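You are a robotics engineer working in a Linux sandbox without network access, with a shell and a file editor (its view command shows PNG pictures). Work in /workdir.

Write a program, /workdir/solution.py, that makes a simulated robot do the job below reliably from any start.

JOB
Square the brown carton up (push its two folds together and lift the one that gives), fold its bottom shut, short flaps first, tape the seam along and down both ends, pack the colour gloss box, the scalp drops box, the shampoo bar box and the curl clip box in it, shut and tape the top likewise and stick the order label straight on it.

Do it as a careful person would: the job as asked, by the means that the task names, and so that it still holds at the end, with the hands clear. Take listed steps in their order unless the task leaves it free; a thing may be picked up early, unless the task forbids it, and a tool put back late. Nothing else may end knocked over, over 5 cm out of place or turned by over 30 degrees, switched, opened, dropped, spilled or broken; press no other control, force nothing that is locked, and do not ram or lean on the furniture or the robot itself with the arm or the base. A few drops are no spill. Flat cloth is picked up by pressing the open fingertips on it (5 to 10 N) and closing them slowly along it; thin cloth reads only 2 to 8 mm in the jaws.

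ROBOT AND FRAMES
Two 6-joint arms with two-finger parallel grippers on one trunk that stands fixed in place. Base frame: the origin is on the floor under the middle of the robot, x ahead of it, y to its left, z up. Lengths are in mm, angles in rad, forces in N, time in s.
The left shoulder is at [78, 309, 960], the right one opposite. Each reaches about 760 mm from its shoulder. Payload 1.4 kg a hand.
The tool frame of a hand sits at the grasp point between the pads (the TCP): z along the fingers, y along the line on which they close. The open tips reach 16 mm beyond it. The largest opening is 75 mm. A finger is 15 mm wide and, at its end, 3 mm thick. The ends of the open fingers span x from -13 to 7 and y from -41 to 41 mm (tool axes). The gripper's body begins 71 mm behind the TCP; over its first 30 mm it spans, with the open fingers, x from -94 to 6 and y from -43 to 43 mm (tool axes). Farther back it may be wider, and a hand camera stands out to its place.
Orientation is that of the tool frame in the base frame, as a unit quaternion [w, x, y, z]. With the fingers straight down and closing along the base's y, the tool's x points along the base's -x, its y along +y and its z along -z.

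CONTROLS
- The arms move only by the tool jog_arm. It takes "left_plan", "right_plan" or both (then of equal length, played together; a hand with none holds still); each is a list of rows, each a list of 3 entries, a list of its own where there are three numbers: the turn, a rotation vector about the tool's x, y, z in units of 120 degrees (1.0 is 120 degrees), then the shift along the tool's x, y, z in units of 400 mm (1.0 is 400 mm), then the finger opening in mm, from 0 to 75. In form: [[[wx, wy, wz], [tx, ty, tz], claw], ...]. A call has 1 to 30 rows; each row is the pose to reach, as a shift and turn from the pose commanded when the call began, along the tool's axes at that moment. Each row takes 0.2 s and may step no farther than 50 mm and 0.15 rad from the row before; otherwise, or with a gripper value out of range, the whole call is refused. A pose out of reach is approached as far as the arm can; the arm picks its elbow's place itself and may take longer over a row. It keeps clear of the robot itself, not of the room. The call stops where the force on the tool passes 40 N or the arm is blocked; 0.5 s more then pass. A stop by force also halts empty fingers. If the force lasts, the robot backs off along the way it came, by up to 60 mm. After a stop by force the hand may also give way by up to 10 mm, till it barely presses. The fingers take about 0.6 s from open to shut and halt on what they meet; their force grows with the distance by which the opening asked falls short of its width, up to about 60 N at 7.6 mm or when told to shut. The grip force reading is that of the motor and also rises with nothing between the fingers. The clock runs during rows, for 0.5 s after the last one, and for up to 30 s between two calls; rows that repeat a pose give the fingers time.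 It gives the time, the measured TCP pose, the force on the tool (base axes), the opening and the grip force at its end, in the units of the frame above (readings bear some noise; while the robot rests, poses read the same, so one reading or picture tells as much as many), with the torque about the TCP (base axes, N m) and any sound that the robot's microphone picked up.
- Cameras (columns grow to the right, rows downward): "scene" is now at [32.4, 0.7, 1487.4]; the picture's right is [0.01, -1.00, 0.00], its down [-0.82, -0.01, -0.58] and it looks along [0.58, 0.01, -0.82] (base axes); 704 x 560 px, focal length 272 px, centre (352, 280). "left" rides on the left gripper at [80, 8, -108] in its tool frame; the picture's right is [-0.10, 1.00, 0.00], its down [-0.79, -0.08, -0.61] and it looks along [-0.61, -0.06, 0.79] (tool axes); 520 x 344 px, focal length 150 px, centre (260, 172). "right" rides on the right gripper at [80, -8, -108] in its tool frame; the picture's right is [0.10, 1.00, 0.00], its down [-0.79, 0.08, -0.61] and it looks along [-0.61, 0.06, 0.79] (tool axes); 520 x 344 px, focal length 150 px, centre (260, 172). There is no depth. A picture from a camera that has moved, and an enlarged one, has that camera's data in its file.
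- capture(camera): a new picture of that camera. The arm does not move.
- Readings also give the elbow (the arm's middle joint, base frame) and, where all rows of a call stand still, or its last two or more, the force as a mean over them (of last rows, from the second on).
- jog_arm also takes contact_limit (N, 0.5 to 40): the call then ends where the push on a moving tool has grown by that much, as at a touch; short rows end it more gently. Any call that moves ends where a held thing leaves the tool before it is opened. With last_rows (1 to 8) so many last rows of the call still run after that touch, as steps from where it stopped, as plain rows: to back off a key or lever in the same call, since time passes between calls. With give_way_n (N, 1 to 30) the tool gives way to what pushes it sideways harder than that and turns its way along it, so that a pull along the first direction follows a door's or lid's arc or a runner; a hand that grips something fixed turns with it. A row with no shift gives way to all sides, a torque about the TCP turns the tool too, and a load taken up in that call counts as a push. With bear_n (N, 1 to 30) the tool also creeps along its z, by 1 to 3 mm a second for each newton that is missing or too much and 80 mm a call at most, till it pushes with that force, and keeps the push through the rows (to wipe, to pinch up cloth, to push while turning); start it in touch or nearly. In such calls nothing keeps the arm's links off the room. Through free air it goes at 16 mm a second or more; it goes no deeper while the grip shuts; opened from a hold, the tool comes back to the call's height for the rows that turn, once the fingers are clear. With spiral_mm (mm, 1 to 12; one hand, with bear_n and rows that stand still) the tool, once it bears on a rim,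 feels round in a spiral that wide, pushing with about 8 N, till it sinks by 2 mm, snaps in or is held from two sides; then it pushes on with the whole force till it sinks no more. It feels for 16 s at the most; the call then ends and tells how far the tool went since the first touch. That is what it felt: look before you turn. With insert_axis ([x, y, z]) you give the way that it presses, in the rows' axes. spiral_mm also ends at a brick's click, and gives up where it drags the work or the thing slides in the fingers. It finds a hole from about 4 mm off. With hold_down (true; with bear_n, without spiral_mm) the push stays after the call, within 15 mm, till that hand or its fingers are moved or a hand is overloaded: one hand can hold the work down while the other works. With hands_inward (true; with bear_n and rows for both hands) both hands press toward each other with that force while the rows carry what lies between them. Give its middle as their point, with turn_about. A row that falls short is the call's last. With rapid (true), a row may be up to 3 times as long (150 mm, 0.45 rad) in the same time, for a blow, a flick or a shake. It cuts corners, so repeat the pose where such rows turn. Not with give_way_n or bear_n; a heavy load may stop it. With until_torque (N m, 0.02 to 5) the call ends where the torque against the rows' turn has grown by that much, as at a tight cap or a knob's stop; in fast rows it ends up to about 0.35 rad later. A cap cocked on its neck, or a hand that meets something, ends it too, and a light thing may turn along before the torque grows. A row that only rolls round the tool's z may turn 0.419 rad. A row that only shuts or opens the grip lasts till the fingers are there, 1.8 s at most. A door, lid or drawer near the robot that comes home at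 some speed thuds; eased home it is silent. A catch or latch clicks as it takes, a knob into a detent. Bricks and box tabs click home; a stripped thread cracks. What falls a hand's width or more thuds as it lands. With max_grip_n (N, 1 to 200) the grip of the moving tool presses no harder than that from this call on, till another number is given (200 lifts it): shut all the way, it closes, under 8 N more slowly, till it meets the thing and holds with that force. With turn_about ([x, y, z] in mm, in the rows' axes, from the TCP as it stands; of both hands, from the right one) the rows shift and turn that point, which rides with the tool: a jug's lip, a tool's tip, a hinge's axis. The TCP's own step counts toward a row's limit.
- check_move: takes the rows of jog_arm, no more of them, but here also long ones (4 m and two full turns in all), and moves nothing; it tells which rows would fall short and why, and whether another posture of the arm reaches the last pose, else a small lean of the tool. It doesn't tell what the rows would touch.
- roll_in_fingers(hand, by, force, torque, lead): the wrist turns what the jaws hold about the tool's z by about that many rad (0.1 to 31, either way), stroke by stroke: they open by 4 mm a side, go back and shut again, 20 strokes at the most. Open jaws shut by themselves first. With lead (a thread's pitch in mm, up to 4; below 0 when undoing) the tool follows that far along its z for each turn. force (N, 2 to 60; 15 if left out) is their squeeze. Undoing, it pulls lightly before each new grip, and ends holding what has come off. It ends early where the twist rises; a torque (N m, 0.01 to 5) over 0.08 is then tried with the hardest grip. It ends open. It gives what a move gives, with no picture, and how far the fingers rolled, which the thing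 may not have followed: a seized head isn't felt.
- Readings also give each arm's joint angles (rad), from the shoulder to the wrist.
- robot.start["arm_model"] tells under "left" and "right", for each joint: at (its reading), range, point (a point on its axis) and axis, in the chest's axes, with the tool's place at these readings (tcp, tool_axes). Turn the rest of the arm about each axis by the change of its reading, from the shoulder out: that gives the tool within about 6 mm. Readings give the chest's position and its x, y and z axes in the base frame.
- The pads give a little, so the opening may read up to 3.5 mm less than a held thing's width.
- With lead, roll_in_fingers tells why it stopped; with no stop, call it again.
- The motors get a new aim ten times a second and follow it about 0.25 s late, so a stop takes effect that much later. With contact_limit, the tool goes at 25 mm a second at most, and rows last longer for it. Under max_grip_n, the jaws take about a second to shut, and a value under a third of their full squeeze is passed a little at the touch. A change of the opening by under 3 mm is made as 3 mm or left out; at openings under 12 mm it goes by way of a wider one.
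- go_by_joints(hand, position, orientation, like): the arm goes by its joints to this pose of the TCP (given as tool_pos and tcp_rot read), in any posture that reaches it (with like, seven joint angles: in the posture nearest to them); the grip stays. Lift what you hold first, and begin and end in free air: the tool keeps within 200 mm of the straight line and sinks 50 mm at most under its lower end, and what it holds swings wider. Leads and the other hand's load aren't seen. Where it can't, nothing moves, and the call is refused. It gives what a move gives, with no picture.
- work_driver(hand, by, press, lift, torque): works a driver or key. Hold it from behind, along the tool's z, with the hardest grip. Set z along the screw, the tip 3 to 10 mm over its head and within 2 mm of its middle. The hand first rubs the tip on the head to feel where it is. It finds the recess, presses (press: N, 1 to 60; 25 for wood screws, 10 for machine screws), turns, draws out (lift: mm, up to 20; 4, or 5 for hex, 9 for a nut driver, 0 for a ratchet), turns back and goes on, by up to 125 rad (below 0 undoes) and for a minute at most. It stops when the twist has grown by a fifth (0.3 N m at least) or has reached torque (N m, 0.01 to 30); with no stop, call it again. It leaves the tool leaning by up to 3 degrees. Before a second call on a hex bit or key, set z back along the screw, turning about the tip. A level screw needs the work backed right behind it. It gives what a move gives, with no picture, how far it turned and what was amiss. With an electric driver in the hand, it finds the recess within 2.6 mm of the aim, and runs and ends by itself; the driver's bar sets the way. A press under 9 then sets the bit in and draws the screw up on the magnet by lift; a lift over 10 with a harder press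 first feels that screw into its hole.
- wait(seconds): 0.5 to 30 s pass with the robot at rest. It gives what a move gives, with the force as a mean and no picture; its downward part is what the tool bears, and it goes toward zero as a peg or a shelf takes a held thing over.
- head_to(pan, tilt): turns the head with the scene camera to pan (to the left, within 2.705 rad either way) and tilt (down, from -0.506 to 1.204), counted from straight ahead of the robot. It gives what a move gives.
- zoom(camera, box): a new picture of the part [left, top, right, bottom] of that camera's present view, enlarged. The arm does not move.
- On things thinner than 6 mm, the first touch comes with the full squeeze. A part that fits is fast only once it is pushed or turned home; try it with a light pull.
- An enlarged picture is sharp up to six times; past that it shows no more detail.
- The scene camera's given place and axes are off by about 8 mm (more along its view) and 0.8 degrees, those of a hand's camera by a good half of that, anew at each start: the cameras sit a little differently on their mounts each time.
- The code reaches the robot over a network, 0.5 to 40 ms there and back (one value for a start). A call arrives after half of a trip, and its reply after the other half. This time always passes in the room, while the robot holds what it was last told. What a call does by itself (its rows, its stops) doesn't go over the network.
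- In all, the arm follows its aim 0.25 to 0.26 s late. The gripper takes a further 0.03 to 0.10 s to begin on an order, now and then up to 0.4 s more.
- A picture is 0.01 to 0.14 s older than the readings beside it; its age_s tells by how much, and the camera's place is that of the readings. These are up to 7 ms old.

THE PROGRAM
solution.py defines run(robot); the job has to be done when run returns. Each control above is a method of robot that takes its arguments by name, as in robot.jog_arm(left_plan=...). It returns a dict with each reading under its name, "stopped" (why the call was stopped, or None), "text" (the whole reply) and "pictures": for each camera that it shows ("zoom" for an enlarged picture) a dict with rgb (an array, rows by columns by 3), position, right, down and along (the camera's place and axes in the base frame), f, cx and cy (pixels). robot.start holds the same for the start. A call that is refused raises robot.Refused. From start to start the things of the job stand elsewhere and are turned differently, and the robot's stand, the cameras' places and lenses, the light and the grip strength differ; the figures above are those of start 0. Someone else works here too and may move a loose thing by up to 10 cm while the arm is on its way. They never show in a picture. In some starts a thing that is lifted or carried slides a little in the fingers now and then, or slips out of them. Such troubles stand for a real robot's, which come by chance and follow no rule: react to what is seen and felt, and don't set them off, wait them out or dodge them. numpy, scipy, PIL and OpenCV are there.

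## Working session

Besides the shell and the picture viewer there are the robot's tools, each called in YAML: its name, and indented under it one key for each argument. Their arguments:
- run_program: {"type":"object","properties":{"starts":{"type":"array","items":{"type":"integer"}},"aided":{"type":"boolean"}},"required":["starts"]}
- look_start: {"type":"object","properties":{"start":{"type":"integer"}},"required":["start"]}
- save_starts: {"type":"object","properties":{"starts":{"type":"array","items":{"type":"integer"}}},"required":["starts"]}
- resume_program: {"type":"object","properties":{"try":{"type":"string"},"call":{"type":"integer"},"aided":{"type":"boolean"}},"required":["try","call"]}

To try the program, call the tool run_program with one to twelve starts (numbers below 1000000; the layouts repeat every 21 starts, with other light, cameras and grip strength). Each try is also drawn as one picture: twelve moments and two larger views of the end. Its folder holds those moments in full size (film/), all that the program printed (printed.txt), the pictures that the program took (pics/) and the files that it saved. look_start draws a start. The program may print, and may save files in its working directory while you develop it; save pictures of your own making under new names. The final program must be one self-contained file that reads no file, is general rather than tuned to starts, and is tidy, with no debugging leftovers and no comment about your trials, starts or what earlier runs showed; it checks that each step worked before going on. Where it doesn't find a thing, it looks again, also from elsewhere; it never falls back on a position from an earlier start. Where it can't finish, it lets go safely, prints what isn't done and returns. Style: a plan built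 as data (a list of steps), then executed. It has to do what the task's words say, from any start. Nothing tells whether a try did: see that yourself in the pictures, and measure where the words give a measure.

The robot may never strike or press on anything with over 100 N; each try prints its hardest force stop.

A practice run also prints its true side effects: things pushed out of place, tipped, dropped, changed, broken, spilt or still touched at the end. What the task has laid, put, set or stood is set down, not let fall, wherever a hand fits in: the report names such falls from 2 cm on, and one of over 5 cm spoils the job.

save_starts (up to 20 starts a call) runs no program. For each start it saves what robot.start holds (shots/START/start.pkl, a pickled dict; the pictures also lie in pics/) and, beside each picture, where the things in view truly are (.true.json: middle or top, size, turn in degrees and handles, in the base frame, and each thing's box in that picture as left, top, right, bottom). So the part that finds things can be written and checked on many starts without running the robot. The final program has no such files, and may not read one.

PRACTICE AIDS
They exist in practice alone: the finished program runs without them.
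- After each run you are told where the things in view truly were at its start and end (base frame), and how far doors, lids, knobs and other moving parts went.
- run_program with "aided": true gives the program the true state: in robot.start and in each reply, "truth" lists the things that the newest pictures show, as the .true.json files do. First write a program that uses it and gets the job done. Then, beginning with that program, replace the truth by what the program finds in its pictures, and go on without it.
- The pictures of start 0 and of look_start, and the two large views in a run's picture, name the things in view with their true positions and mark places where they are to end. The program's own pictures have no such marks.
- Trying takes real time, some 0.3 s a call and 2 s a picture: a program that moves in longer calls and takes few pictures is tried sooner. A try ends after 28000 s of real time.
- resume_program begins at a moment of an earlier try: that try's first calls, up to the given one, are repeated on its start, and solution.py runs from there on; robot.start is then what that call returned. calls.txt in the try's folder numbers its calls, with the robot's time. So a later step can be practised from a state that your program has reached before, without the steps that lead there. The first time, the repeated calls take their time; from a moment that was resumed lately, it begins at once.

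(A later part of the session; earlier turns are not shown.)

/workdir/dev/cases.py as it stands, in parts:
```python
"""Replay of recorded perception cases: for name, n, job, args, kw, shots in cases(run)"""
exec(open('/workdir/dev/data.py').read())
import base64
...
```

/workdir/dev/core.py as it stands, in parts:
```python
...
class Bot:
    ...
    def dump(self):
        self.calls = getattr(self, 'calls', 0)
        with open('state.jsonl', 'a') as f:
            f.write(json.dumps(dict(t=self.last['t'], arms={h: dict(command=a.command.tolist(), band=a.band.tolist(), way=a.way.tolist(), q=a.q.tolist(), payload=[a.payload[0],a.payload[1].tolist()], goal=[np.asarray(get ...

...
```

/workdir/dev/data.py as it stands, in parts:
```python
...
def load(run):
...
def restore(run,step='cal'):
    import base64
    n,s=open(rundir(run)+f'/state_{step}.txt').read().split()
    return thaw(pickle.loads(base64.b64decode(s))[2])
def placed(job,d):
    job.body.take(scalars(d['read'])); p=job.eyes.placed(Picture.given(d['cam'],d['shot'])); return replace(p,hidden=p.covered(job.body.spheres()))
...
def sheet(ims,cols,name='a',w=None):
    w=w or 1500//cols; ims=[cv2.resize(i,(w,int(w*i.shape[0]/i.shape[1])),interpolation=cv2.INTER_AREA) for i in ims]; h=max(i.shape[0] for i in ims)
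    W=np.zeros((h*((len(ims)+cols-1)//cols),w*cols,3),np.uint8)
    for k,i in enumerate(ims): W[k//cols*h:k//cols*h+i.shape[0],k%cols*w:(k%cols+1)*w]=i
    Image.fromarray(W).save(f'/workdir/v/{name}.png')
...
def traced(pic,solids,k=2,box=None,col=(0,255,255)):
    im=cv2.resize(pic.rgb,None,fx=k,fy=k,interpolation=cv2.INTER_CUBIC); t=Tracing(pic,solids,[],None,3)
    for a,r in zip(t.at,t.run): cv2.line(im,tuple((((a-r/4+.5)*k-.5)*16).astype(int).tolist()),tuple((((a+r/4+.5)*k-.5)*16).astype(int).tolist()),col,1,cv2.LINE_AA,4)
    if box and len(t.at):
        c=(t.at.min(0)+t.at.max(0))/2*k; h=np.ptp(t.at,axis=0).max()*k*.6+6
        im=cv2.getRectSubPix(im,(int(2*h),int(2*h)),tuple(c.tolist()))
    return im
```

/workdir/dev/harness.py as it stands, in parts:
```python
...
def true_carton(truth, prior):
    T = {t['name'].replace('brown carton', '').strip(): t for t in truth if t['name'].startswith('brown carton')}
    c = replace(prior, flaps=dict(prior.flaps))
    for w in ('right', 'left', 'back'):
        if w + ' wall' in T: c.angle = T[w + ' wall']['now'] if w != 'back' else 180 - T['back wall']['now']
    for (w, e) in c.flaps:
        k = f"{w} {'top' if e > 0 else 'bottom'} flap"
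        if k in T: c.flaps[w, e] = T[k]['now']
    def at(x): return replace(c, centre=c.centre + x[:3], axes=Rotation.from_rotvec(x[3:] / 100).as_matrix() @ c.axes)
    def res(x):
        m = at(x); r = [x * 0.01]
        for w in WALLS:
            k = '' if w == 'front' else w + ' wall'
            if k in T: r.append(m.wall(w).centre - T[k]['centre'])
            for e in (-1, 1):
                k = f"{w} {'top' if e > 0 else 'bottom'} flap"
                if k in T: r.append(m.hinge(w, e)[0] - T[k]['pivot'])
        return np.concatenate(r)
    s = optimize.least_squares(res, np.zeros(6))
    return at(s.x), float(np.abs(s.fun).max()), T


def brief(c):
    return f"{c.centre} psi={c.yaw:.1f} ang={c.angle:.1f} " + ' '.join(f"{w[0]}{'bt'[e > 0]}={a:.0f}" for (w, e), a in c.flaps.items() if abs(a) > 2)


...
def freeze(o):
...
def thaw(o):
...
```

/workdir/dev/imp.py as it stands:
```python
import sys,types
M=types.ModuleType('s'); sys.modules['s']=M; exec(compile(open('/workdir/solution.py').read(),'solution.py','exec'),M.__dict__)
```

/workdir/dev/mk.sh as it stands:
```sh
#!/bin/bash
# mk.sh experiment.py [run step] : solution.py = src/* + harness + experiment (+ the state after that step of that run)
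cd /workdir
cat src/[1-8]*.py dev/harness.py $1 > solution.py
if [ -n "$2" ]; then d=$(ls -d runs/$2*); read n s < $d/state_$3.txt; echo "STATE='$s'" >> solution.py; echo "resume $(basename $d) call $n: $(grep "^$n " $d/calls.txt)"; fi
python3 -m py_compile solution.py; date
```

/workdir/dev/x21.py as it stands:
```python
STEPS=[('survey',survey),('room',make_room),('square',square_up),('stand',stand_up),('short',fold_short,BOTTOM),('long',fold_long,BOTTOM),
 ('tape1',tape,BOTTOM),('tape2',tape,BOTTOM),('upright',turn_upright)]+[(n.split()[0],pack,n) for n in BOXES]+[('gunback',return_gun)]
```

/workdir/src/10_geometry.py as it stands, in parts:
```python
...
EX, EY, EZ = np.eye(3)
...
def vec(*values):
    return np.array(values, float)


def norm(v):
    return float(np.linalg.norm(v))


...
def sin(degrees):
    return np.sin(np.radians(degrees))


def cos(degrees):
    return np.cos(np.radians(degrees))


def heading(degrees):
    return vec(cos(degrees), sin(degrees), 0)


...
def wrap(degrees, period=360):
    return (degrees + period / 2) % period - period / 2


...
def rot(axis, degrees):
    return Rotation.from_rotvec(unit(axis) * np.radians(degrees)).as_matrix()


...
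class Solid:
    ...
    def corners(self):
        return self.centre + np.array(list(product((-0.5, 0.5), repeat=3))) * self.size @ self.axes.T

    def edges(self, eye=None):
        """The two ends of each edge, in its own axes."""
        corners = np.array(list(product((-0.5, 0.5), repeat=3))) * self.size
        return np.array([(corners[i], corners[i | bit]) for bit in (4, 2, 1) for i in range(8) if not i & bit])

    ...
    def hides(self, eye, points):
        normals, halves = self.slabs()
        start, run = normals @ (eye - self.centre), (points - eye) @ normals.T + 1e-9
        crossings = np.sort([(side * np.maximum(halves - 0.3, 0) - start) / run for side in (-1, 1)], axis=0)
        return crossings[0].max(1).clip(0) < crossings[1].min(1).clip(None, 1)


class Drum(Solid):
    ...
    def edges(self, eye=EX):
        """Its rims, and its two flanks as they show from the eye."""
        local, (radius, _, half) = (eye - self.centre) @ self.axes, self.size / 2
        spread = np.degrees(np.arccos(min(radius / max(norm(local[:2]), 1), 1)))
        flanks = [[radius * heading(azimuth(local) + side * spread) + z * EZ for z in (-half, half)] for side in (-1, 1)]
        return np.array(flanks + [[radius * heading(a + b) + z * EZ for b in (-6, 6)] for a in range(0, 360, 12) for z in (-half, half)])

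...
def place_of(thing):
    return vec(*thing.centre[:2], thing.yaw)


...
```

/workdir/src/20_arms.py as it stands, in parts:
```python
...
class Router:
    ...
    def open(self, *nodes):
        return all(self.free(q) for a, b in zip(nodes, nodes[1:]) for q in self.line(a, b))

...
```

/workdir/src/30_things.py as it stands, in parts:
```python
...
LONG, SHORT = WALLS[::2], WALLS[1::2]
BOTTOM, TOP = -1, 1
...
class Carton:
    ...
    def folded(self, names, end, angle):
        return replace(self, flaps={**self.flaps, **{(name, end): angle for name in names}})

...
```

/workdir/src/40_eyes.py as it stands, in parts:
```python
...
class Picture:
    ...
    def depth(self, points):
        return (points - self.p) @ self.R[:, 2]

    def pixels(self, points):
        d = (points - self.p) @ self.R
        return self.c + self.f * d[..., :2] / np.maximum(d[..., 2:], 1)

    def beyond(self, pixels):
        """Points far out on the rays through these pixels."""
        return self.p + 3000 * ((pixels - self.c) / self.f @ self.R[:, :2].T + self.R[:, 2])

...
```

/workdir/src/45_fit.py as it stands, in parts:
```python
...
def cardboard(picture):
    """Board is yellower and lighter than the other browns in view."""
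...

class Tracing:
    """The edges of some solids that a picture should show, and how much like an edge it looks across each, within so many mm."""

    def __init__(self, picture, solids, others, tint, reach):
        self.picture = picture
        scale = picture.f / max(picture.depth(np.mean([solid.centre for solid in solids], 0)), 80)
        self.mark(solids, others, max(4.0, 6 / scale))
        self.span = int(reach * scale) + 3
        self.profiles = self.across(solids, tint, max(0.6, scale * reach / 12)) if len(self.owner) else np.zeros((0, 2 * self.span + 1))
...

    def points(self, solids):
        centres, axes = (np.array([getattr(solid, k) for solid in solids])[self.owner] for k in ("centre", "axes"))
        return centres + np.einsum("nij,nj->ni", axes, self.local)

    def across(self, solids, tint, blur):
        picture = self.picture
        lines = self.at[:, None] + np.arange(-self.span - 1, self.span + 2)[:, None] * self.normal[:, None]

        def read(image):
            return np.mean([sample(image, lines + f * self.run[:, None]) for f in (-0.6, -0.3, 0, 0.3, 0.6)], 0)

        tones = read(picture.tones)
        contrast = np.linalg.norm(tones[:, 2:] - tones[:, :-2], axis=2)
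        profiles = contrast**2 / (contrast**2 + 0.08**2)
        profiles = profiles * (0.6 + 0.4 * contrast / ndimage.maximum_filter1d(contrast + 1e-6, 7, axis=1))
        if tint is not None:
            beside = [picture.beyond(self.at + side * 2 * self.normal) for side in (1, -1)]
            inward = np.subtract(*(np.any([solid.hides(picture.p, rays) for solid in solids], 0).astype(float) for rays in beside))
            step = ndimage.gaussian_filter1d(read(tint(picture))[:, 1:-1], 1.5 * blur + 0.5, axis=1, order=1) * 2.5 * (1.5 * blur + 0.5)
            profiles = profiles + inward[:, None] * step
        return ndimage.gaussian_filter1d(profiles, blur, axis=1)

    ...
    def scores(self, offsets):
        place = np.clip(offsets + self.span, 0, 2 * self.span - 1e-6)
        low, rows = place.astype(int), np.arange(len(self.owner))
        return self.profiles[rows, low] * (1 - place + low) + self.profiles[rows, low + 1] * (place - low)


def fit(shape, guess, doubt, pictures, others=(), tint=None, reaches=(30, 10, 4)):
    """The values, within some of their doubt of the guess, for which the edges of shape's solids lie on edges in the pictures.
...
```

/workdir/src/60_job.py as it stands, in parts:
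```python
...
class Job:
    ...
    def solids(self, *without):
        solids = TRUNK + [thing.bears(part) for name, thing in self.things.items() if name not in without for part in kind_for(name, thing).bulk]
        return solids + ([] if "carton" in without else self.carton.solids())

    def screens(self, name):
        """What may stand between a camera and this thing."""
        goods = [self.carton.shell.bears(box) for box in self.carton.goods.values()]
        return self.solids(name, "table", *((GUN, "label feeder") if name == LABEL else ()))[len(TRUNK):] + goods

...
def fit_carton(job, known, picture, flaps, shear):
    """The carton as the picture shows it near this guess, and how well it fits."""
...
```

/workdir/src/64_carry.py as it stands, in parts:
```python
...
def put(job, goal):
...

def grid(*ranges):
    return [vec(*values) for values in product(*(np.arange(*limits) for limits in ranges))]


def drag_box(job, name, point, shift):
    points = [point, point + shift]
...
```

View /workdir/v/a.png

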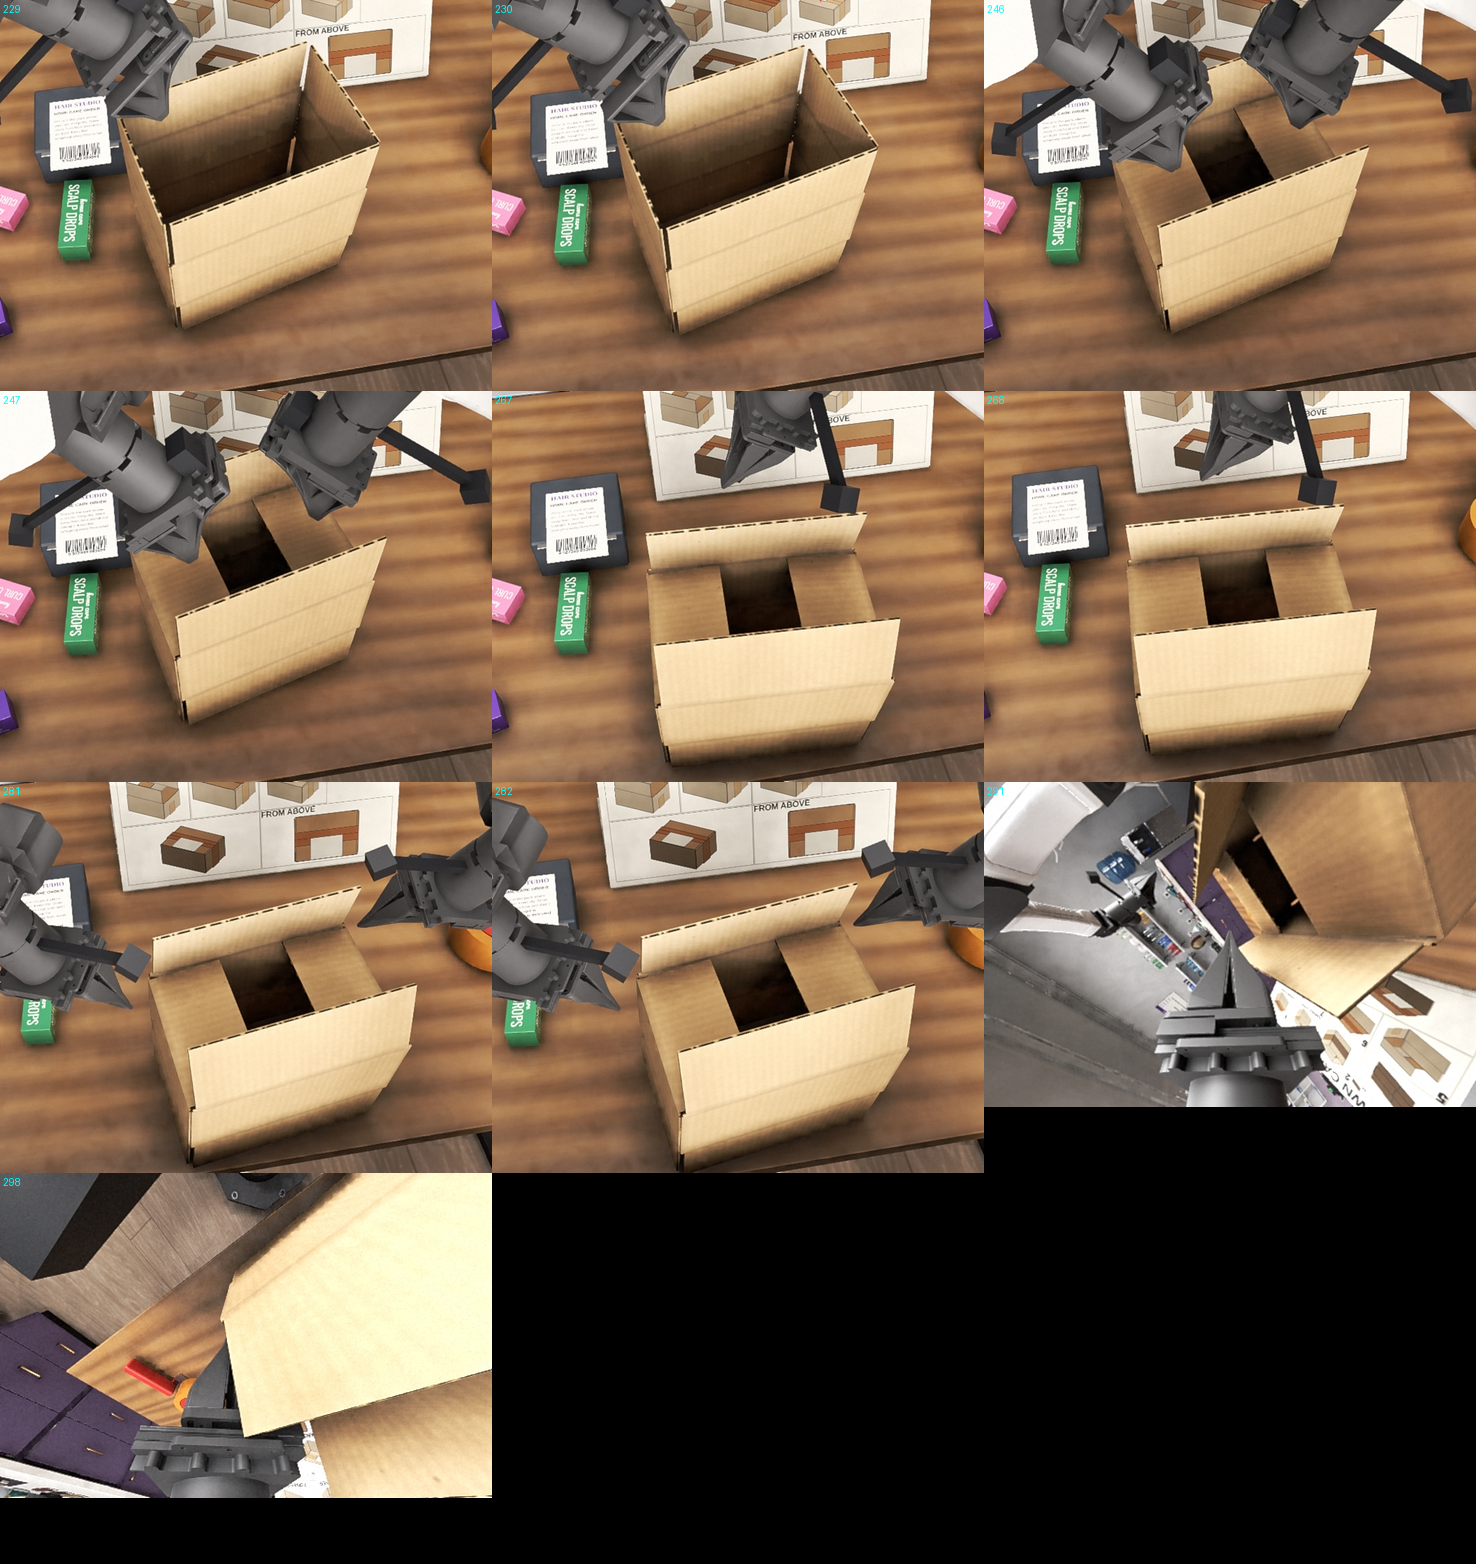

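```bash
cd /workdir && d=$(ls -d runs/041*); grep -n "def fold_pair" -A32 $d/solution.py | head -90; grep -n "def pressing\|def fold_long" -A10 $d/solution.py; cut -c1-170 $d/out.txt | tail -32; ls runs/065_start12/film
```

```text
784:def fold_pair(job, names, end, angle, force):
785-    """Fold two facing flaps at once, one with each hand, so that their pushes balance."""
786-    body, carton = job.body, job.carton
787-    names = dict(zip(SIDE, sorted(names, key=lambda name: -carton.wall(name).centre[1])))
788-    among = {a: job.solids("carton") + carton.folded(names.values(), end, a).solids() for a in (0, 45, 90, angle)}
789-    R = job.aim_both(lambda h, axes: [(pressing(carton, names[h], end, a, axes, 0 if a else -22), solids) for a, solids in among.items()], downward(60))
790-
791-    def both(angles, push):
792-        return {h: [pressing(carton, names[h], end, a, R[h], push) for a in angles] for h in names}
793-
794-    job.travel(exact=1, **{h: pressing(carton, names[h], end, 0, R[h], -22) for h in names})
795-    body.move(**both([0], -9), exact=2, tag='near')
796-    for angles in ((0, 10, 20, 30), (45, 60), np.linspace(60, angle, 6)[1:]):
797-        body.move(**both(angles, force), step=6, hold=1, tag='fold')
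798-        see(job, f'folding {angles}', 420, keep=False)
799-    body.wait(6)
800-    body.move(**both(np.linspace(angle, 0.45 * angle, 6), 0), step=10)
801-    body.move(**both([0.4 * angle], -10), step=10, tag='back')
802-    see(job, 'back', 420)
803-
804-
805-def on_seam(carton, end, along, above=0.0, aside=0.0):
806-    """A point on the shut end of the carton, so far from its middle toward the robot's left and away from it."""
807-    d = seam_way(carton)
808-    return carton.centre + along * d + aside * np.cross(d, EZ) + ((HEIGHT + BOARD) / 2 + above) * EZ
809-
810-
811-def seam_way(carton):
812-    return unit(level(carton.along)) * np.sign(carton.along[1])
813-
814-
815-def hold_shut(job, end, force):
816-    body, carton = job.body, job.carton
777:def pressing(carton, name, end, angle, R, push):
778-    """The fingertips near the edge of a flap's outer face at this angle; a push under 0 is a gap of so many mm."""
779-    point = carton.on_flap(name, end, angle, 63, 3 + max(-push, 0))
780-    normal = unit(point - carton.on_flap(name, end, angle, 63, 100))
781-    return tip_at(point, R, force=max(push, 0) * np.clip(angle / 25, 0, 1) * normal)
782-
783-
784-def fold_pair(job, names, end, angle, force):
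785-    """Fold two facing flaps at once, one with each hand, so that their pushes balance."""
786-    body, carton = job.body, job.carton
787-    names = dict(zip(SIDE, sorted(names, key=lambda name: -carton.wall(name).centre[1])))
aim both 0.39 [(np.float64(0.61), [0.18, -0.56, -0.81], [-0.44, 0.69, -0.57]), (np.float64(0.39), [0.2, 0.35, -0.91], [-0.46, -0.79, -0.41])]
  near #70 t=123.6 l tip=[415.9 -28.3 971. ] e=[-0.7 -0.2 -0. ] re=[ 0.1 -0.1  0. ] w=0.0
  near #70 t=123.6 r tip=[ 480.7 -271.2  972.3] e=[-0.3 -0.5  1.3] re=[ 0.2 -0.   0.2] w=0.0
  fold #71 t=125.9 l tip=[423.6 -65.1 961.4] e=[-3.1  2.9 -3.5] re=[ 0.3  1.  -0.2] w=0.0
  fold #71 t=125.9 r tip=[ 470.6 -231.   962.3] e=[ 0.  -0.  -2.5] re=[-0.1  0.3 -0. ] w=0.0
  SEE folding (0, 10, 20, 30) #72 c=[ 449.  -148.8  864. ] psi=105.1 up=[0. 0.] ang=89.6 bb=-1 fb=-0 lb=28 lt=-0 rb=30 rt=-0 err=0.4
  fold #73 t=128.0 l tip=[429.7 -90.  937.7] e=[-3.3  1.8 -5.8] re=[0.9 1.2 0.1] w=0.0
  fold #73 t=128.0 r tip=[ 464.8 -210.4  941.8] e=[ 0.4 -3.2 -1.7] re=[-0.8  0.5 -0.2] w=0.0
  SEE folding (45, 60) #74 c=[ 449.  -148.8  864. ] psi=105.1 up=[0. 0.] ang=89.6 bb=-1 fb=-0 lb=61 lt=-0 rb=59 rt=-0 err=0.4
  fold #75 t=131.8 l tip=[428.1 -85.2 865.1] e=[-4.7  5.5 -5.8] re=[1.5 1.3 0.6] w=0.0
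  fold #75 t=131.8 r tip=[ 459.8 -216.8  862.8] e=[-4.4 -8.5 -8.1] re=[-1.9  1.7 -0.5] w=0.0
  SEE folding [ 74.  88. 102. 116. 130.] #76 c=[ 449.  -148.5  864. ] psi=105.0 up=[-0. -0.] ang=89.6 bb=-1 fb=-0 lb=141 lt=-0 rb=142 rt=-0 err=0.6
  back #79 t=142.4 l tip=[431.3 -79.1 955.9] e=[ 1.   1.6 -2.4] re=[0.3 0.4 0.4] w=0.0
  back #79 t=142.4 r tip=[ 468.4 -216.7  957.7] e=[ 1.   1.5 -0.7] re=[ 0.1 -0.2  0.3] w=0.0
  SEE back #80 c=[ 449.8 -148.2  864. ] psi=105.1 up=[-0.1 -0. ] ang=89.5 bb=-1 fb=-0 lb=84 lt=-0 rb=86 rt=-0 err=0.5
== short done #80 t=142.4 cpu=2.2
aim both 0.63 [(np.float64(0.63), [0.57, -0.48, -0.67], [-0.78, -0.57, -0.25]), (np.float64(1.05), [0.2, 0.35, -0.91], [-0.98, 0.04, -0.2])]
  near #86 t=156.6 l tip=[ 537.6 -126.2  973.9] e=[ 0.2 -0.9 -1.3] re=[ 0.  -0.3  0.2] w=0.0
  near #86 t=156.6 r tip=[ 360.8 -171.7  973.7] e=[-1.2 -0.5 -1.2] re=[-0.2  0.3 -0.1] w=0.0
  fold #87 t=159.0 l tip=[ 496.9 -132.   965.2] e=[-0.5  3.9 -3.6] re=[0.5 0.6 0.3] w=0.0
  fold #87 t=159.0 r tip=[ 398.  -163.9  965.3] e=[-3.6 -3.3 -3.5] re=[-0.7  1.  -0.2] w=0.0
  SEE folding (0, 10, 20, 30) #88 c=[ 448.5 -146.   864. ] psi=110.2 up=[-0.  0.] ang=89.5 bb=34 bt=1 fb=27 ft=0 lb=85 rb=86 err=0.2
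  fold #89 t=161.0 l tip=[ 466.  -141.1  937.4] e=[-7.3  1.2 -9.8] re=[ 1.4  1.3 -0.2] w=0.0
  fold #89 t=161.0 r tip=[ 419.6 -155.6  944.1] e=[-5.8 -1.5 -3.3] re=[-0.3  1.7 -0.1] w=0.0
  SEE folding (45, 60) #90 c=[ 449.5 -145.   864. ] psi=110.1 up=[-0.  0.] ang=89.7 bb=73 bt=2 fb=59 ft=-1 lb=88 rb=89 err=0.3
  fold #91 t=163.9 l tip=[ 461.3 -141.6  915.1] e=[-1.8  3.5 -1.4] re=[0.7 0.6 0.2] w=0.0
  fold #91 t=163.9 r tip=[ 427.1 -153.5  915.7] e=[-8.7 -2.1 -0.9] re=[-0.6  2.1 -0.3] w=0.0
  SEE folding [66. 72. 78. 84. 90.] #92 c=[ 450.1 -145.   864. ] psi=110.1 up=[-0. -0.] ang=89.7 bb=90 bt=2 fb=90 ft=-1 lb=90 rb=90 err=0.6
  back #95 t=174.6 l tip=[ 502.3 -134.5  976.9] e=[2.4 1.  5.1] re=[-0.5 -0.5  0.4] w=0.0
  back #95 t=174.6 r tip=[ 400.4 -159.   971.9] e=[0.6 2.  0.2] re=[ 0.2 -0.5 -0. ] w=0.0
  SEE back #96 c=[ 451.5 -144.3  864. ] psi=110.2 up=[0. 0.] ang=89.2 bb=53 bt=2 fb=52 ft=-1 lb=88 rb=88 err=0.4
== long done #96 t=174.6 cpu=2.1
00_378s.png
01_402s.png
02_402s.png
03_425s.png
04_449s.png
05_449s.png
06_473s.png
07_473s.png
08_494s.png
09_524s.png
10_524s.png
11_528s.png
```

```bash
cd /workdir && cat > dev/cset.py <<'EOF'
"""Builds a set of (job, picture, true carton) from runs: cset.py run..."""
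exec(open('/workdir/dev/data.py').read())
def carton_set(run, state):
    job = restore(*state); vars(job.carton).setdefault('goods', {})
    out, prior, seen = [], job.carton, set()
    for d in load(run):
        if d['cam'] != 'scene' or d['call'] != 'zoom' or not d['truth']: continue
        T = [t for t in d['truth'] if t['name'].startswith('brown carton')]
        if len(T) < 6: continue
        best = None
        for axes in [rot(EZ, y) @ A for y in (0, 90, 180, 270) for A in (np.column_stack([EY, EZ, EX]), np.eye(3), rot(EX, 180), np.column_stack([EY, -EZ, -EX]))]:
            c, err, _ = true_carton(d['truth'], replace(prior, axes=axes, centre=vec(*T[0]['centre'])))
            if best is None or err < best[0]: best = err, c
            if err < 2: break
        c = prior = best[1]; pic = placed(job, d)
        u = pic.pixels(np.vstack([s.corners() for s in c.solids()]))
        key = tuple(np.r_[c.centre // 5, c.angle // 5, np.array(list(c.flaps.values())) // 5].tolist())
        if best[0] > 3 or key in seen or ((u > 0) & (u < pic.size)).all(1).mean() < 0.9: continue
        seen.add(key); out.append((f"{run}:{d['n']}", job, pic, c))
    return out
SETS = [(f'063_start{k}', (f'063_start{k}', 'survey')) for k in (12, 8, 0, 13)] + [('065_start12', ('063_start12', 'stand'))]
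EOF
cat > /tmp/t2.py <<'EOF'
exec(open('/workdir/dev/cset.py').read())
rng=np.random.default_rng(0)
def classes(job,c,pic):
    S=c.solids(); t=Tracing(pic,S,job.screens('carton'),cardboard,3); sc=t.scores(np.zeros(len(t.owner)))
    beside=[pic.beyond(t.at+side*2*t.normal) for side in (1,-1)]
    sil=np.subtract(*(np.any([s.hides(pic.p,r) for s in S],0).astype(float) for r in beside))!=0
    return f"all {sc.mean():.2f} sil {sc[sil].mean():.2f}({sil.mean():.2f}) in {sc[~sil].mean():.2f}"
for run,state in SETS:
    for tag,job,pic,c in carton_set(run,state):
        c0=c.put(c.centre)
        f,s=fit_carton(job,c0,pic,[],2)
        print(tag,brief(c),'|',(f.centre-c.centre)[:2],classes(job,f,pic))
        W=[]
        for a in range(0,360,90):
            g,s2=fit_carton(job,c0.placed(*c0.centre[:2]+60*heading(a+c0.yaw)[:2],c0.yaw),pic,[],2)
            if norm(g.centre-f.centre)>10: W.append((s2,classes(job,g,pic)))
        if W: print('        wrong',max(W)[1])
EOF
time OMP_NUM_THREADS=1 python3 /tmp/t2.py
```

```text
063_start12:150 [ 424.9 -252.7  746.5] psi=71.1 ang=2.0  | [-5.7  0.7] all 0.72 sil 1.19(0.37) in 0.45
        wrong all 0.36 sil 0.63(0.37) in 0.19
063_start12:174 [ 432.  -247.   773.3] psi=70.1 ang=19.1  | [-5.2  0.7] all 0.72 sil 1.22(0.36) in 0.43
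        wrong all 0.34 sil 0.27(0.39) in 0.38
063_start12:180 [ 458.7 -178.5  818.7] psi=70.4 ang=91.1  | [-4.6  0.2] all 0.61 sil 0.88(0.36) in 0.46
        wrong all 0.37 sil 0.46(0.34) in 0.32
063_start12:193 [ 429.8 -105.7  864. ] psi=104.9 ang=87.4  | [-2.6  0.7] all 0.62 sil 0.94(0.39) in 0.42
        wrong all 0.31 sil 0.22(0.35) in 0.37
063_start12:206 [ 445.5 -146.2  864. ] psi=133.8 ang=64.3  | [-2.   0.1] all 0.64 sil 0.87(0.34) in 0.51
        wrong all 0.34 sil 0.34(0.34) in 0.34
063_start8:173 [ 494.5 -147.7  746.5] psi=86.6 ang=2.0  | [-3.2  3.4] all 0.73 sil 1.34(0.38) in 0.35
        wrong all 0.40 sil 0.81(0.36) in 0.16
063_start8:192 [ 502.  -138.5  773. ] psi=86.9 ang=22.6  | [-2.6  3.7] all 0.63 sil 1.20(0.36) in 0.30
        wrong all 0.32 sil 0.25(0.39) in 0.36
063_start8:198 [506.4 -65.8 818.7] psi=87.4 ang=90.8  | [-2.  4.] all 0.58 sil 0.89(0.34) in 0.42
        wrong all 0.40 sil 0.67(0.49) in 0.14
063_start8:211 [ 437.7 -145.5  864. ] psi=104.6 ang=85.4  | [-0.6  2.6] all 0.46 sil 0.56(0.39) in 0.40
        wrong all 0.28 sil 0.27(0.36) in 0.29Traceback (most recent call last):
  File "/tmp/t2.py", line 9, in <module>
    for tag,job,pic,c in carton_set(run,state):
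                         ~~~~~~~~~~^^^^^^^^^^^
  File "<string>", line 12, in carton_set
KeyError: 'centre'

real	0m31.402s
user	0m27.171s
sys	0m0.406s
```

```bash
cd /workdir && sed -i "s/if t\['name'\].startswith('brown carton')\]/if t['name'].startswith('brown carton') and 'centre' in t]/" dev/cset.py && cat > /tmp/t3.py <<'EOF'
exec(open('/workdir/dev/cset.py').read())
ALL=[x for run,state in SETS for x in carton_set(run,state)]
pickle.dump([(t,freeze(j),p.rgb,freeze(replace(p,rgb=p.rgb.shape,hidden=None)),p.hidden,freeze(c)) for t,j,p,c in ALL],open('/tmp/cset.pkl','wb'))
ims=[]
for tag,job,pic,c in ALL:
    print(tag,brief(c))
    if tag in('063_start8:211','063_start12:206','065_start12:228'):
        f,s=fit_carton(job,c.put(c.centre),pic,[],2); print('   ',s)
        ims+=[traced(pic,f.solids()),np.repeat((cardboard(pic)*255).astype(np.uint8)[...,None],3,2)]
sheet(ims,2,w=600)
EOF
time OMP_NUM_THREADS=1 python3 /tmp/t3.py
```

```text
063_start12:150 [ 424.9 -252.7  746.5] psi=71.1 ang=2.0 
063_start12:174 [ 432.  -247.   773.3] psi=70.1 ang=19.1 
063_start12:180 [ 458.7 -178.5  818.7] psi=70.4 ang=91.1 
063_start12:193 [ 429.8 -105.7  864. ] psi=104.9 ang=87.4 
063_start12:206 [ 445.5 -146.2  864. ] psi=133.8 ang=64.3 
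    0.6320686428961791
063_start8:173 [ 494.5 -147.7  746.5] psi=86.6 ang=2.0 
063_start8:192 [ 502.  -138.5  773. ] psi=86.9 ang=22.6 
063_start8:198 [506.4 -65.8 818.7] psi=87.4 ang=90.8 
063_start8:211 [ 437.7 -145.5  864. ] psi=104.6 ang=85.4 
    0.4573576529286583
065_start12:194 [ 429.8 -105.7  864. ] psi=104.9 ang=87.4 
065_start12:209 [ 431.3 -104.   864. ] psi=104.9 ang=87.5 rb=86 lb=86
065_start12:228 [ 352.5 -113.   864. ] psi=87.6 ang=89.5 fb=20 rb=86 bb=9 lb=85
    0.7019863248795103
065_start12:241 [ 349.  -158.5  864. ] psi=98.3 ang=88.6 fb=20 rb=86 bb=9 lb=86
real	0m6.145s
user	0m5.851s
sys	0m0.112s
```

View /workdir/v/a.png

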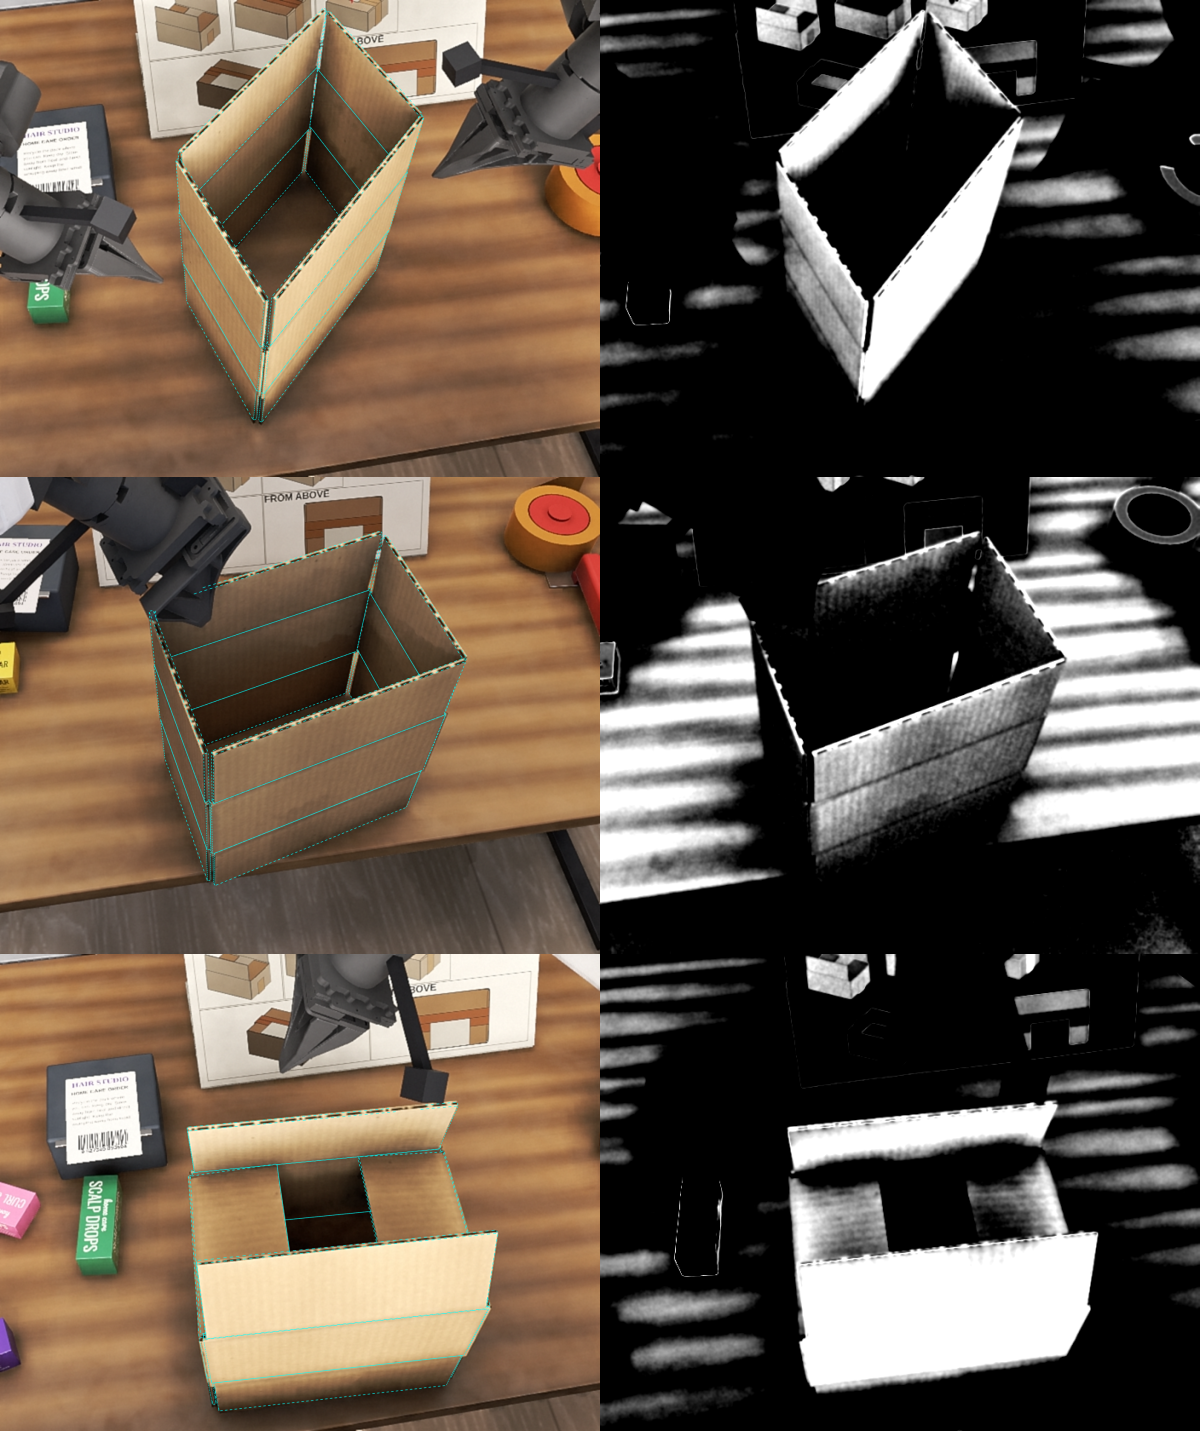

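```bash
cd /workdir && python3 - <<'EOF'
s=open('src/45_fit.py').read()
a=s.index('class Tracing:'); b=s.index('    def points(self, solids):')
s=s[:a]+'''def edge_marks(picture, solids, others, spacing):
    """Pieces of the solids' edges that are open to the camera: each one's solid, its middle in that solid's axes and in space, and its run."""
    marks = []
    for k, solid in enumerate(solids):
        for a, b in solid.edges(picture.p):
            count = int(norm(b - a) / spacing + 0.7)
            middles = [a + (i + 0.5) / count * (b - a) for i in range(count)]
            marks += [(k, *middle, *solid.at(*middle), *(solid.axes @ (b - a) / count)) for middle in middles]
    marks = np.array(marks).reshape(-1, 10)
    marks = marks[(picture.depth(marks[:, 4:7]) > 40) & ~np.any([solid.hides(picture.p, marks[:, 4:7]) for solid in solids + others], 0)]
    return marks[:, 0].astype(int), *np.split(marks[:, 1:], 3, axis=1)


def edge_like(contrast):
    return contrast**2 / (contrast**2 + 0.08**2)


def edge_maps(picture, blur):
    """For twelve directions, by how much more each pixel looks like an edge that runs so than like one across it."""
    by_row, by_column = np.gradient(picture.tones, axis=(0, 1))
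    maps = np.array([edge_like(2 * np.linalg.norm(by_row * cos(a) - by_column * sin(a), axis=2)) for a in range(0, 180, 15)], np.float32)
    maps = np.array([cv2.GaussianBlur(cv2.dilate(plane, np.ones((int(blur) | 1,) * 2)), (0, 0), blur / 2) for plane in maps - np.roll(maps, 6, axis=0)])
    return np.pad(((maps - 0.12) * ~picture.hidden)[:, 1:-1, 1:-1], ((0, 0), (1, 1), (1, 1)))


def sweep(picture, maps, solids, others, middle, reach, twists):
    """How well at best the solids' edges lie on the picture's when shifted by up to reach and twisted about middle; and that shift and twist."""
    _, _, points, runs = edge_marks(picture, solids, others, 16)
    shifts, found = np.array(grid((-reach, reach + 1, 6), (-reach, reach + 1, 6), (0, 1))), []
    for twist in twists:
        at, run = middle + (points - middle) @ rot(EZ, twist).T, runs @ rot(EZ, twist).T
        ways = np.arctan2(*(picture.pixels(at + run) - picture.pixels(at)).T[::-1]) * 12 / np.pi
        column, row = np.clip(picture.pixels(shifts[:, None] + at) + 0.5, 0, picture.size - 1).astype(int).T
        scores = maps[ways.round().astype(int)[:, None] % 12, row, column].sum(0)
        found.append((scores.max(), vec(*shifts[scores.argmax(), :2], twist)))
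    return max(found, key=lambda pair: pair[0])


class Tracing:
    """The edges of some solids that a picture should show, and how much like an edge it looks across each, within so many mm."""

    def __init__(self, picture, solids, others, tint, reach):
        self.picture = picture
        scale = picture.f / max(picture.depth(np.mean([solid.centre for solid in solids], 0)), 80)
        owner, local, points, runs = edge_marks(picture, solids, others, max(4.0, 6 / scale))
        at, run = picture.pixels(points), picture.pixels(points + runs / 2) - picture.pixels(points - runs / 2)
        length = np.linalg.norm(run, axis=1)
        column, row = np.clip(at, 0, picture.size - 1).astype(int).T
        shown = (length > 1.5) & ((at > 3) & (at < picture.size - 4)).all(1) & ~picture.hidden[row, column]
        self.owner, self.local, self.at, self.run = owner[shown], local[shown], at[shown], run[shown]
        self.normal = (run[shown] / length[shown, None]) @ [(0, 1), (-1, 0)]
        self.span = int(reach * scale) + 3
        self.profiles = self.across(solids, tint, max(0.6, scale * reach / 12)) if shown.any() else np.zeros((0, 2 * self.span + 1))

'''+s[b:]
s=s.replace('''        profiles = contrast**2 / (contrast**2 + 0.08**2)
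        profiles = profiles * (0.6''','''        profiles = edge_like(contrast) * (0.6''')
open('src/45_fit.py','w').write(s)
s=open('src/64_carry.py').read()
g='''def grid(*ranges):
    return [vec(*values) for values in product(*(np.arange(*limits) for limits in ranges))]


'''
s=s.replace(g,''); open('src/64_carry.py','w').write(s)
s=open('src/10_geometry.py').read()
s=s.replace('def norm(v):',g+'def norm(v):'); open('src/10_geometry.py','w').write(s)
EOF
dev/mk.sh dev/x21.py
cat >> dev/cset.py <<'EOF'
def cached():
    out=[]
    for t,j,rgb,p,hid,c in pickle.load(open('/tmp/cset.pkl','rb')):
        out.append((t,thaw(j),replace(thaw(p),rgb=rgb,hidden=hid),thaw(c)))
    return out
EOF
cat > /tmp/t4.py <<'EOF'
exec(open('/workdir/dev/cset.py').read())
rng=np.random.default_rng(0)
for tag,job,pic,c in cached():
    c0=c.put(c.centre); t0=time.process_time(); maps=edge_maps(pic,5*pic.f/700); t1=time.process_time(); out=[]
    f,s=fit_carton(job,c0,pic,[],2)
    for k in range(5):
        g=f.placed(*f.centre[:2]+rng.uniform(-100,100,2),f.yaw+rng.uniform(-25,25),angle=max(2,f.angle+rng.normal()*2),flaps={k:a+(rng.normal()*8 if abs(a)>3 else 0) for k,a in f.flaps.items()})
        sc,mv=sweep(pic,maps,g.solids(),job.screens('carton'),g.centre,120,range(-32,33,4))
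        e=place_of(g)+mv-place_of(f); out.append(f"{sc:.0f}:{norm(e[:2]):.0f},{wrap(e[2]):.0f}")
    print(tag,f"{s:.2f}",out,f"{t1-t0:.2f} {(time.process_time()-t1)/6:.2f}")
EOF
time OMP_NUM_THREADS=1 python3 /tmp/t4.py
```

```text
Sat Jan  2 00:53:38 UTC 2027
063_start12:150 0.71 ['134:3,1', '133:6,1', '140:4,-0', '171:3,-1', '138:6,-2'] 0.27 0.50
063_start12:174 0.71 ['120:5,1', '140:1,1', '125:1,1', '124:2,1', '116:3,-2'] 0.17 0.49
063_start12:180 0.60 ['179:2,1', '153:7,-2', '149:7,2', '161:3,-0', '161:2,-1'] 0.16 0.51
063_start12:193 0.62 ['229:1,-0', '198:2,1', '208:3,-2', '233:1,-0', '214:3,-2'] 0.15 0.71
063_start12:206 0.63 ['241:3,1', '253:1,-1', '243:2,-3', '258:1,0', '237:2,-1'] 0.17 0.70
063_start8:173 0.72 ['171:4,-1', '142:2,1', '130:2,-2', '156:2,1', '161:5,1'] 0.17 0.50
063_start8:192 0.62 ['108:2,-1', '113:2,-1', '108:3,0', '116:4,1', '108:3,-1'] 0.16 0.50
063_start8:198 0.57 ['165:2,1', '142:2,1', '143:1,-1', '159:1,1', '154:3,-2'] 0.18 0.49
063_start8:211 0.46 ['219:2,-1', '188:3,-4', '197:3,0', '208:3,-1', '208:3,1'] 0.16 0.62
065_start12:194 0.62 ['209:3,-2', '220:1,-1', '204:2,1', '213:2,0', '222:3,-0'] 0.15 0.67
065_start12:209 0.59 ['152:4,1', '130:11,-0', '121:4,-1', '150:2,1', '155:4,-0'] 0.17 0.53
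065_start12:228 0.70 ['131:2,0', '98:5,0', '127:2,-2', '155:4,-1', '165:1,1'] 0.16 0.53
065_start12:241 0.62 ['109:2,2', '128:1,0', '155:5,4', '131:3,1', '163:2,-1'] 0.16 0.55
real	0m47.466s
user	0m44.799s
sys	0m1.737s
```

```bash
cd /workdir && cat > /tmp/t5.py <<'EOF'
exec(open('/workdir/dev/cset.py').read())
rng=np.random.default_rng(0)
C=cached()
def go(job,g,pic,maps,tint):
    O=job.screens('carton')
    g=g.placed(*place_of(g)+sweep(pic,maps,g.solids(),O,g.centre,120,range(-32,33,4))[1])
    cart=lambda v:g.placed(*v[:3],angle=v[3])
    v,s=fit(lambda v:cart(v).solids(),np.r_[place_of(g),g.angle],(5,5,3,2),[pic],O,tint,(14,6,3))
    f=cart(v); sup=sweep(pic,maps,f.solids(),O,f.centre,0,[0])[0]; n=len(edge_marks(pic,f.solids(),O,16)[0])
    return f"{s:.2f}/{sup:.0f}/{sup/n:.2f}"
for tag,job,pic,c in C:
    c0=c.put(c.centre); maps=edge_maps(pic,5*pic.f/700)
    W=[C[k][3].placed(*place_of(c0)) for k in (0,2,3,10)]+[C[10][3].folded(LONG,BOTTOM,a).placed(*place_of(c0)) for a in (52,90)]
    print(tag[4:],go(job,c0,pic,maps,None),'|',*[go(job,w,pic,maps,None) for w in W])
EOF
time OMP_NUM_THREADS=1 python3 /tmp/t5.py
```

```text
start12:150 0.56/157/0.53 | 0.56/157/0.53 0.24/85/0.28 0.21/76/0.18 0.24/64/0.22 0.27/61/0.24 0.25/59/0.23
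start12:174 0.53/138/0.45 | 0.31/97/0.31 0.25/89/0.23 0.24/91/0.21 0.26/81/0.23 0.21/62/0.20 0.24/67/0.21
start12:180 0.53/169/0.57 | 0.30/66/0.27 0.53/169/0.57 0.22/84/0.22 0.24/82/0.27 0.29/69/0.28 0.27/81/0.32
start12:193 0.52/246/0.56 | 0.24/85/0.27 0.33/125/0.38 0.52/246/0.56 0.45/186/0.51 0.39/147/0.44 0.38/136/0.42
start12:206 0.55/263/0.61 | 0.29/73/0.24 0.26/90/0.27 0.55/262/0.61 0.35/125/0.33 0.32/124/0.36 0.27/103/0.33
start8:173 0.51/153/0.52 | 0.51/153/0.52 0.23/83/0.23 0.20/71/0.17 0.22/60/0.20 0.26/59/0.23 0.25/60/0.24
start8:192 0.45/115/0.37 | 0.22/56/0.19 0.24/88/0.23 0.24/58/0.17 0.20/41/0.14 0.21/60/0.19 0.23/60/0.19
start8:198 0.51/156/0.51 | 0.26/45/0.21 0.51/156/0.51 0.23/94/0.24 0.24/78/0.26 0.28/65/0.27 0.27/83/0.32
start8:211 0.46/236/0.55 | 0.27/97/0.30 0.25/108/0.33 0.46/237/0.54 0.39/174/0.48 0.31/130/0.39 0.33/120/0.38
start12:194 0.52/245/0.56 | 0.24/84/0.26 0.32/124/0.38 0.52/245/0.56 0.46/185/0.50 0.41/148/0.45 0.37/135/0.42
start12:209 0.51/173/0.47 | 0.23/78/0.25 0.30/107/0.33 0.42/168/0.38 0.51/173/0.47 0.41/130/0.41 0.40/133/0.42
start12:228 0.57/182/0.59 | 0.34/85/0.30 0.34/114/0.38 0.29/149/0.33 0.41/133/0.42 0.39/121/0.44 0.41/122/0.46
start12:241 0.55/206/0.59 | 0.30/95/0.30 0.30/98/0.29 0.32/152/0.35 0.40/160/0.44 0.39/140/0.44 0.41/146/0.47
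real	1m21.361s
user	1m18.441s
sys	0m2.739s
```

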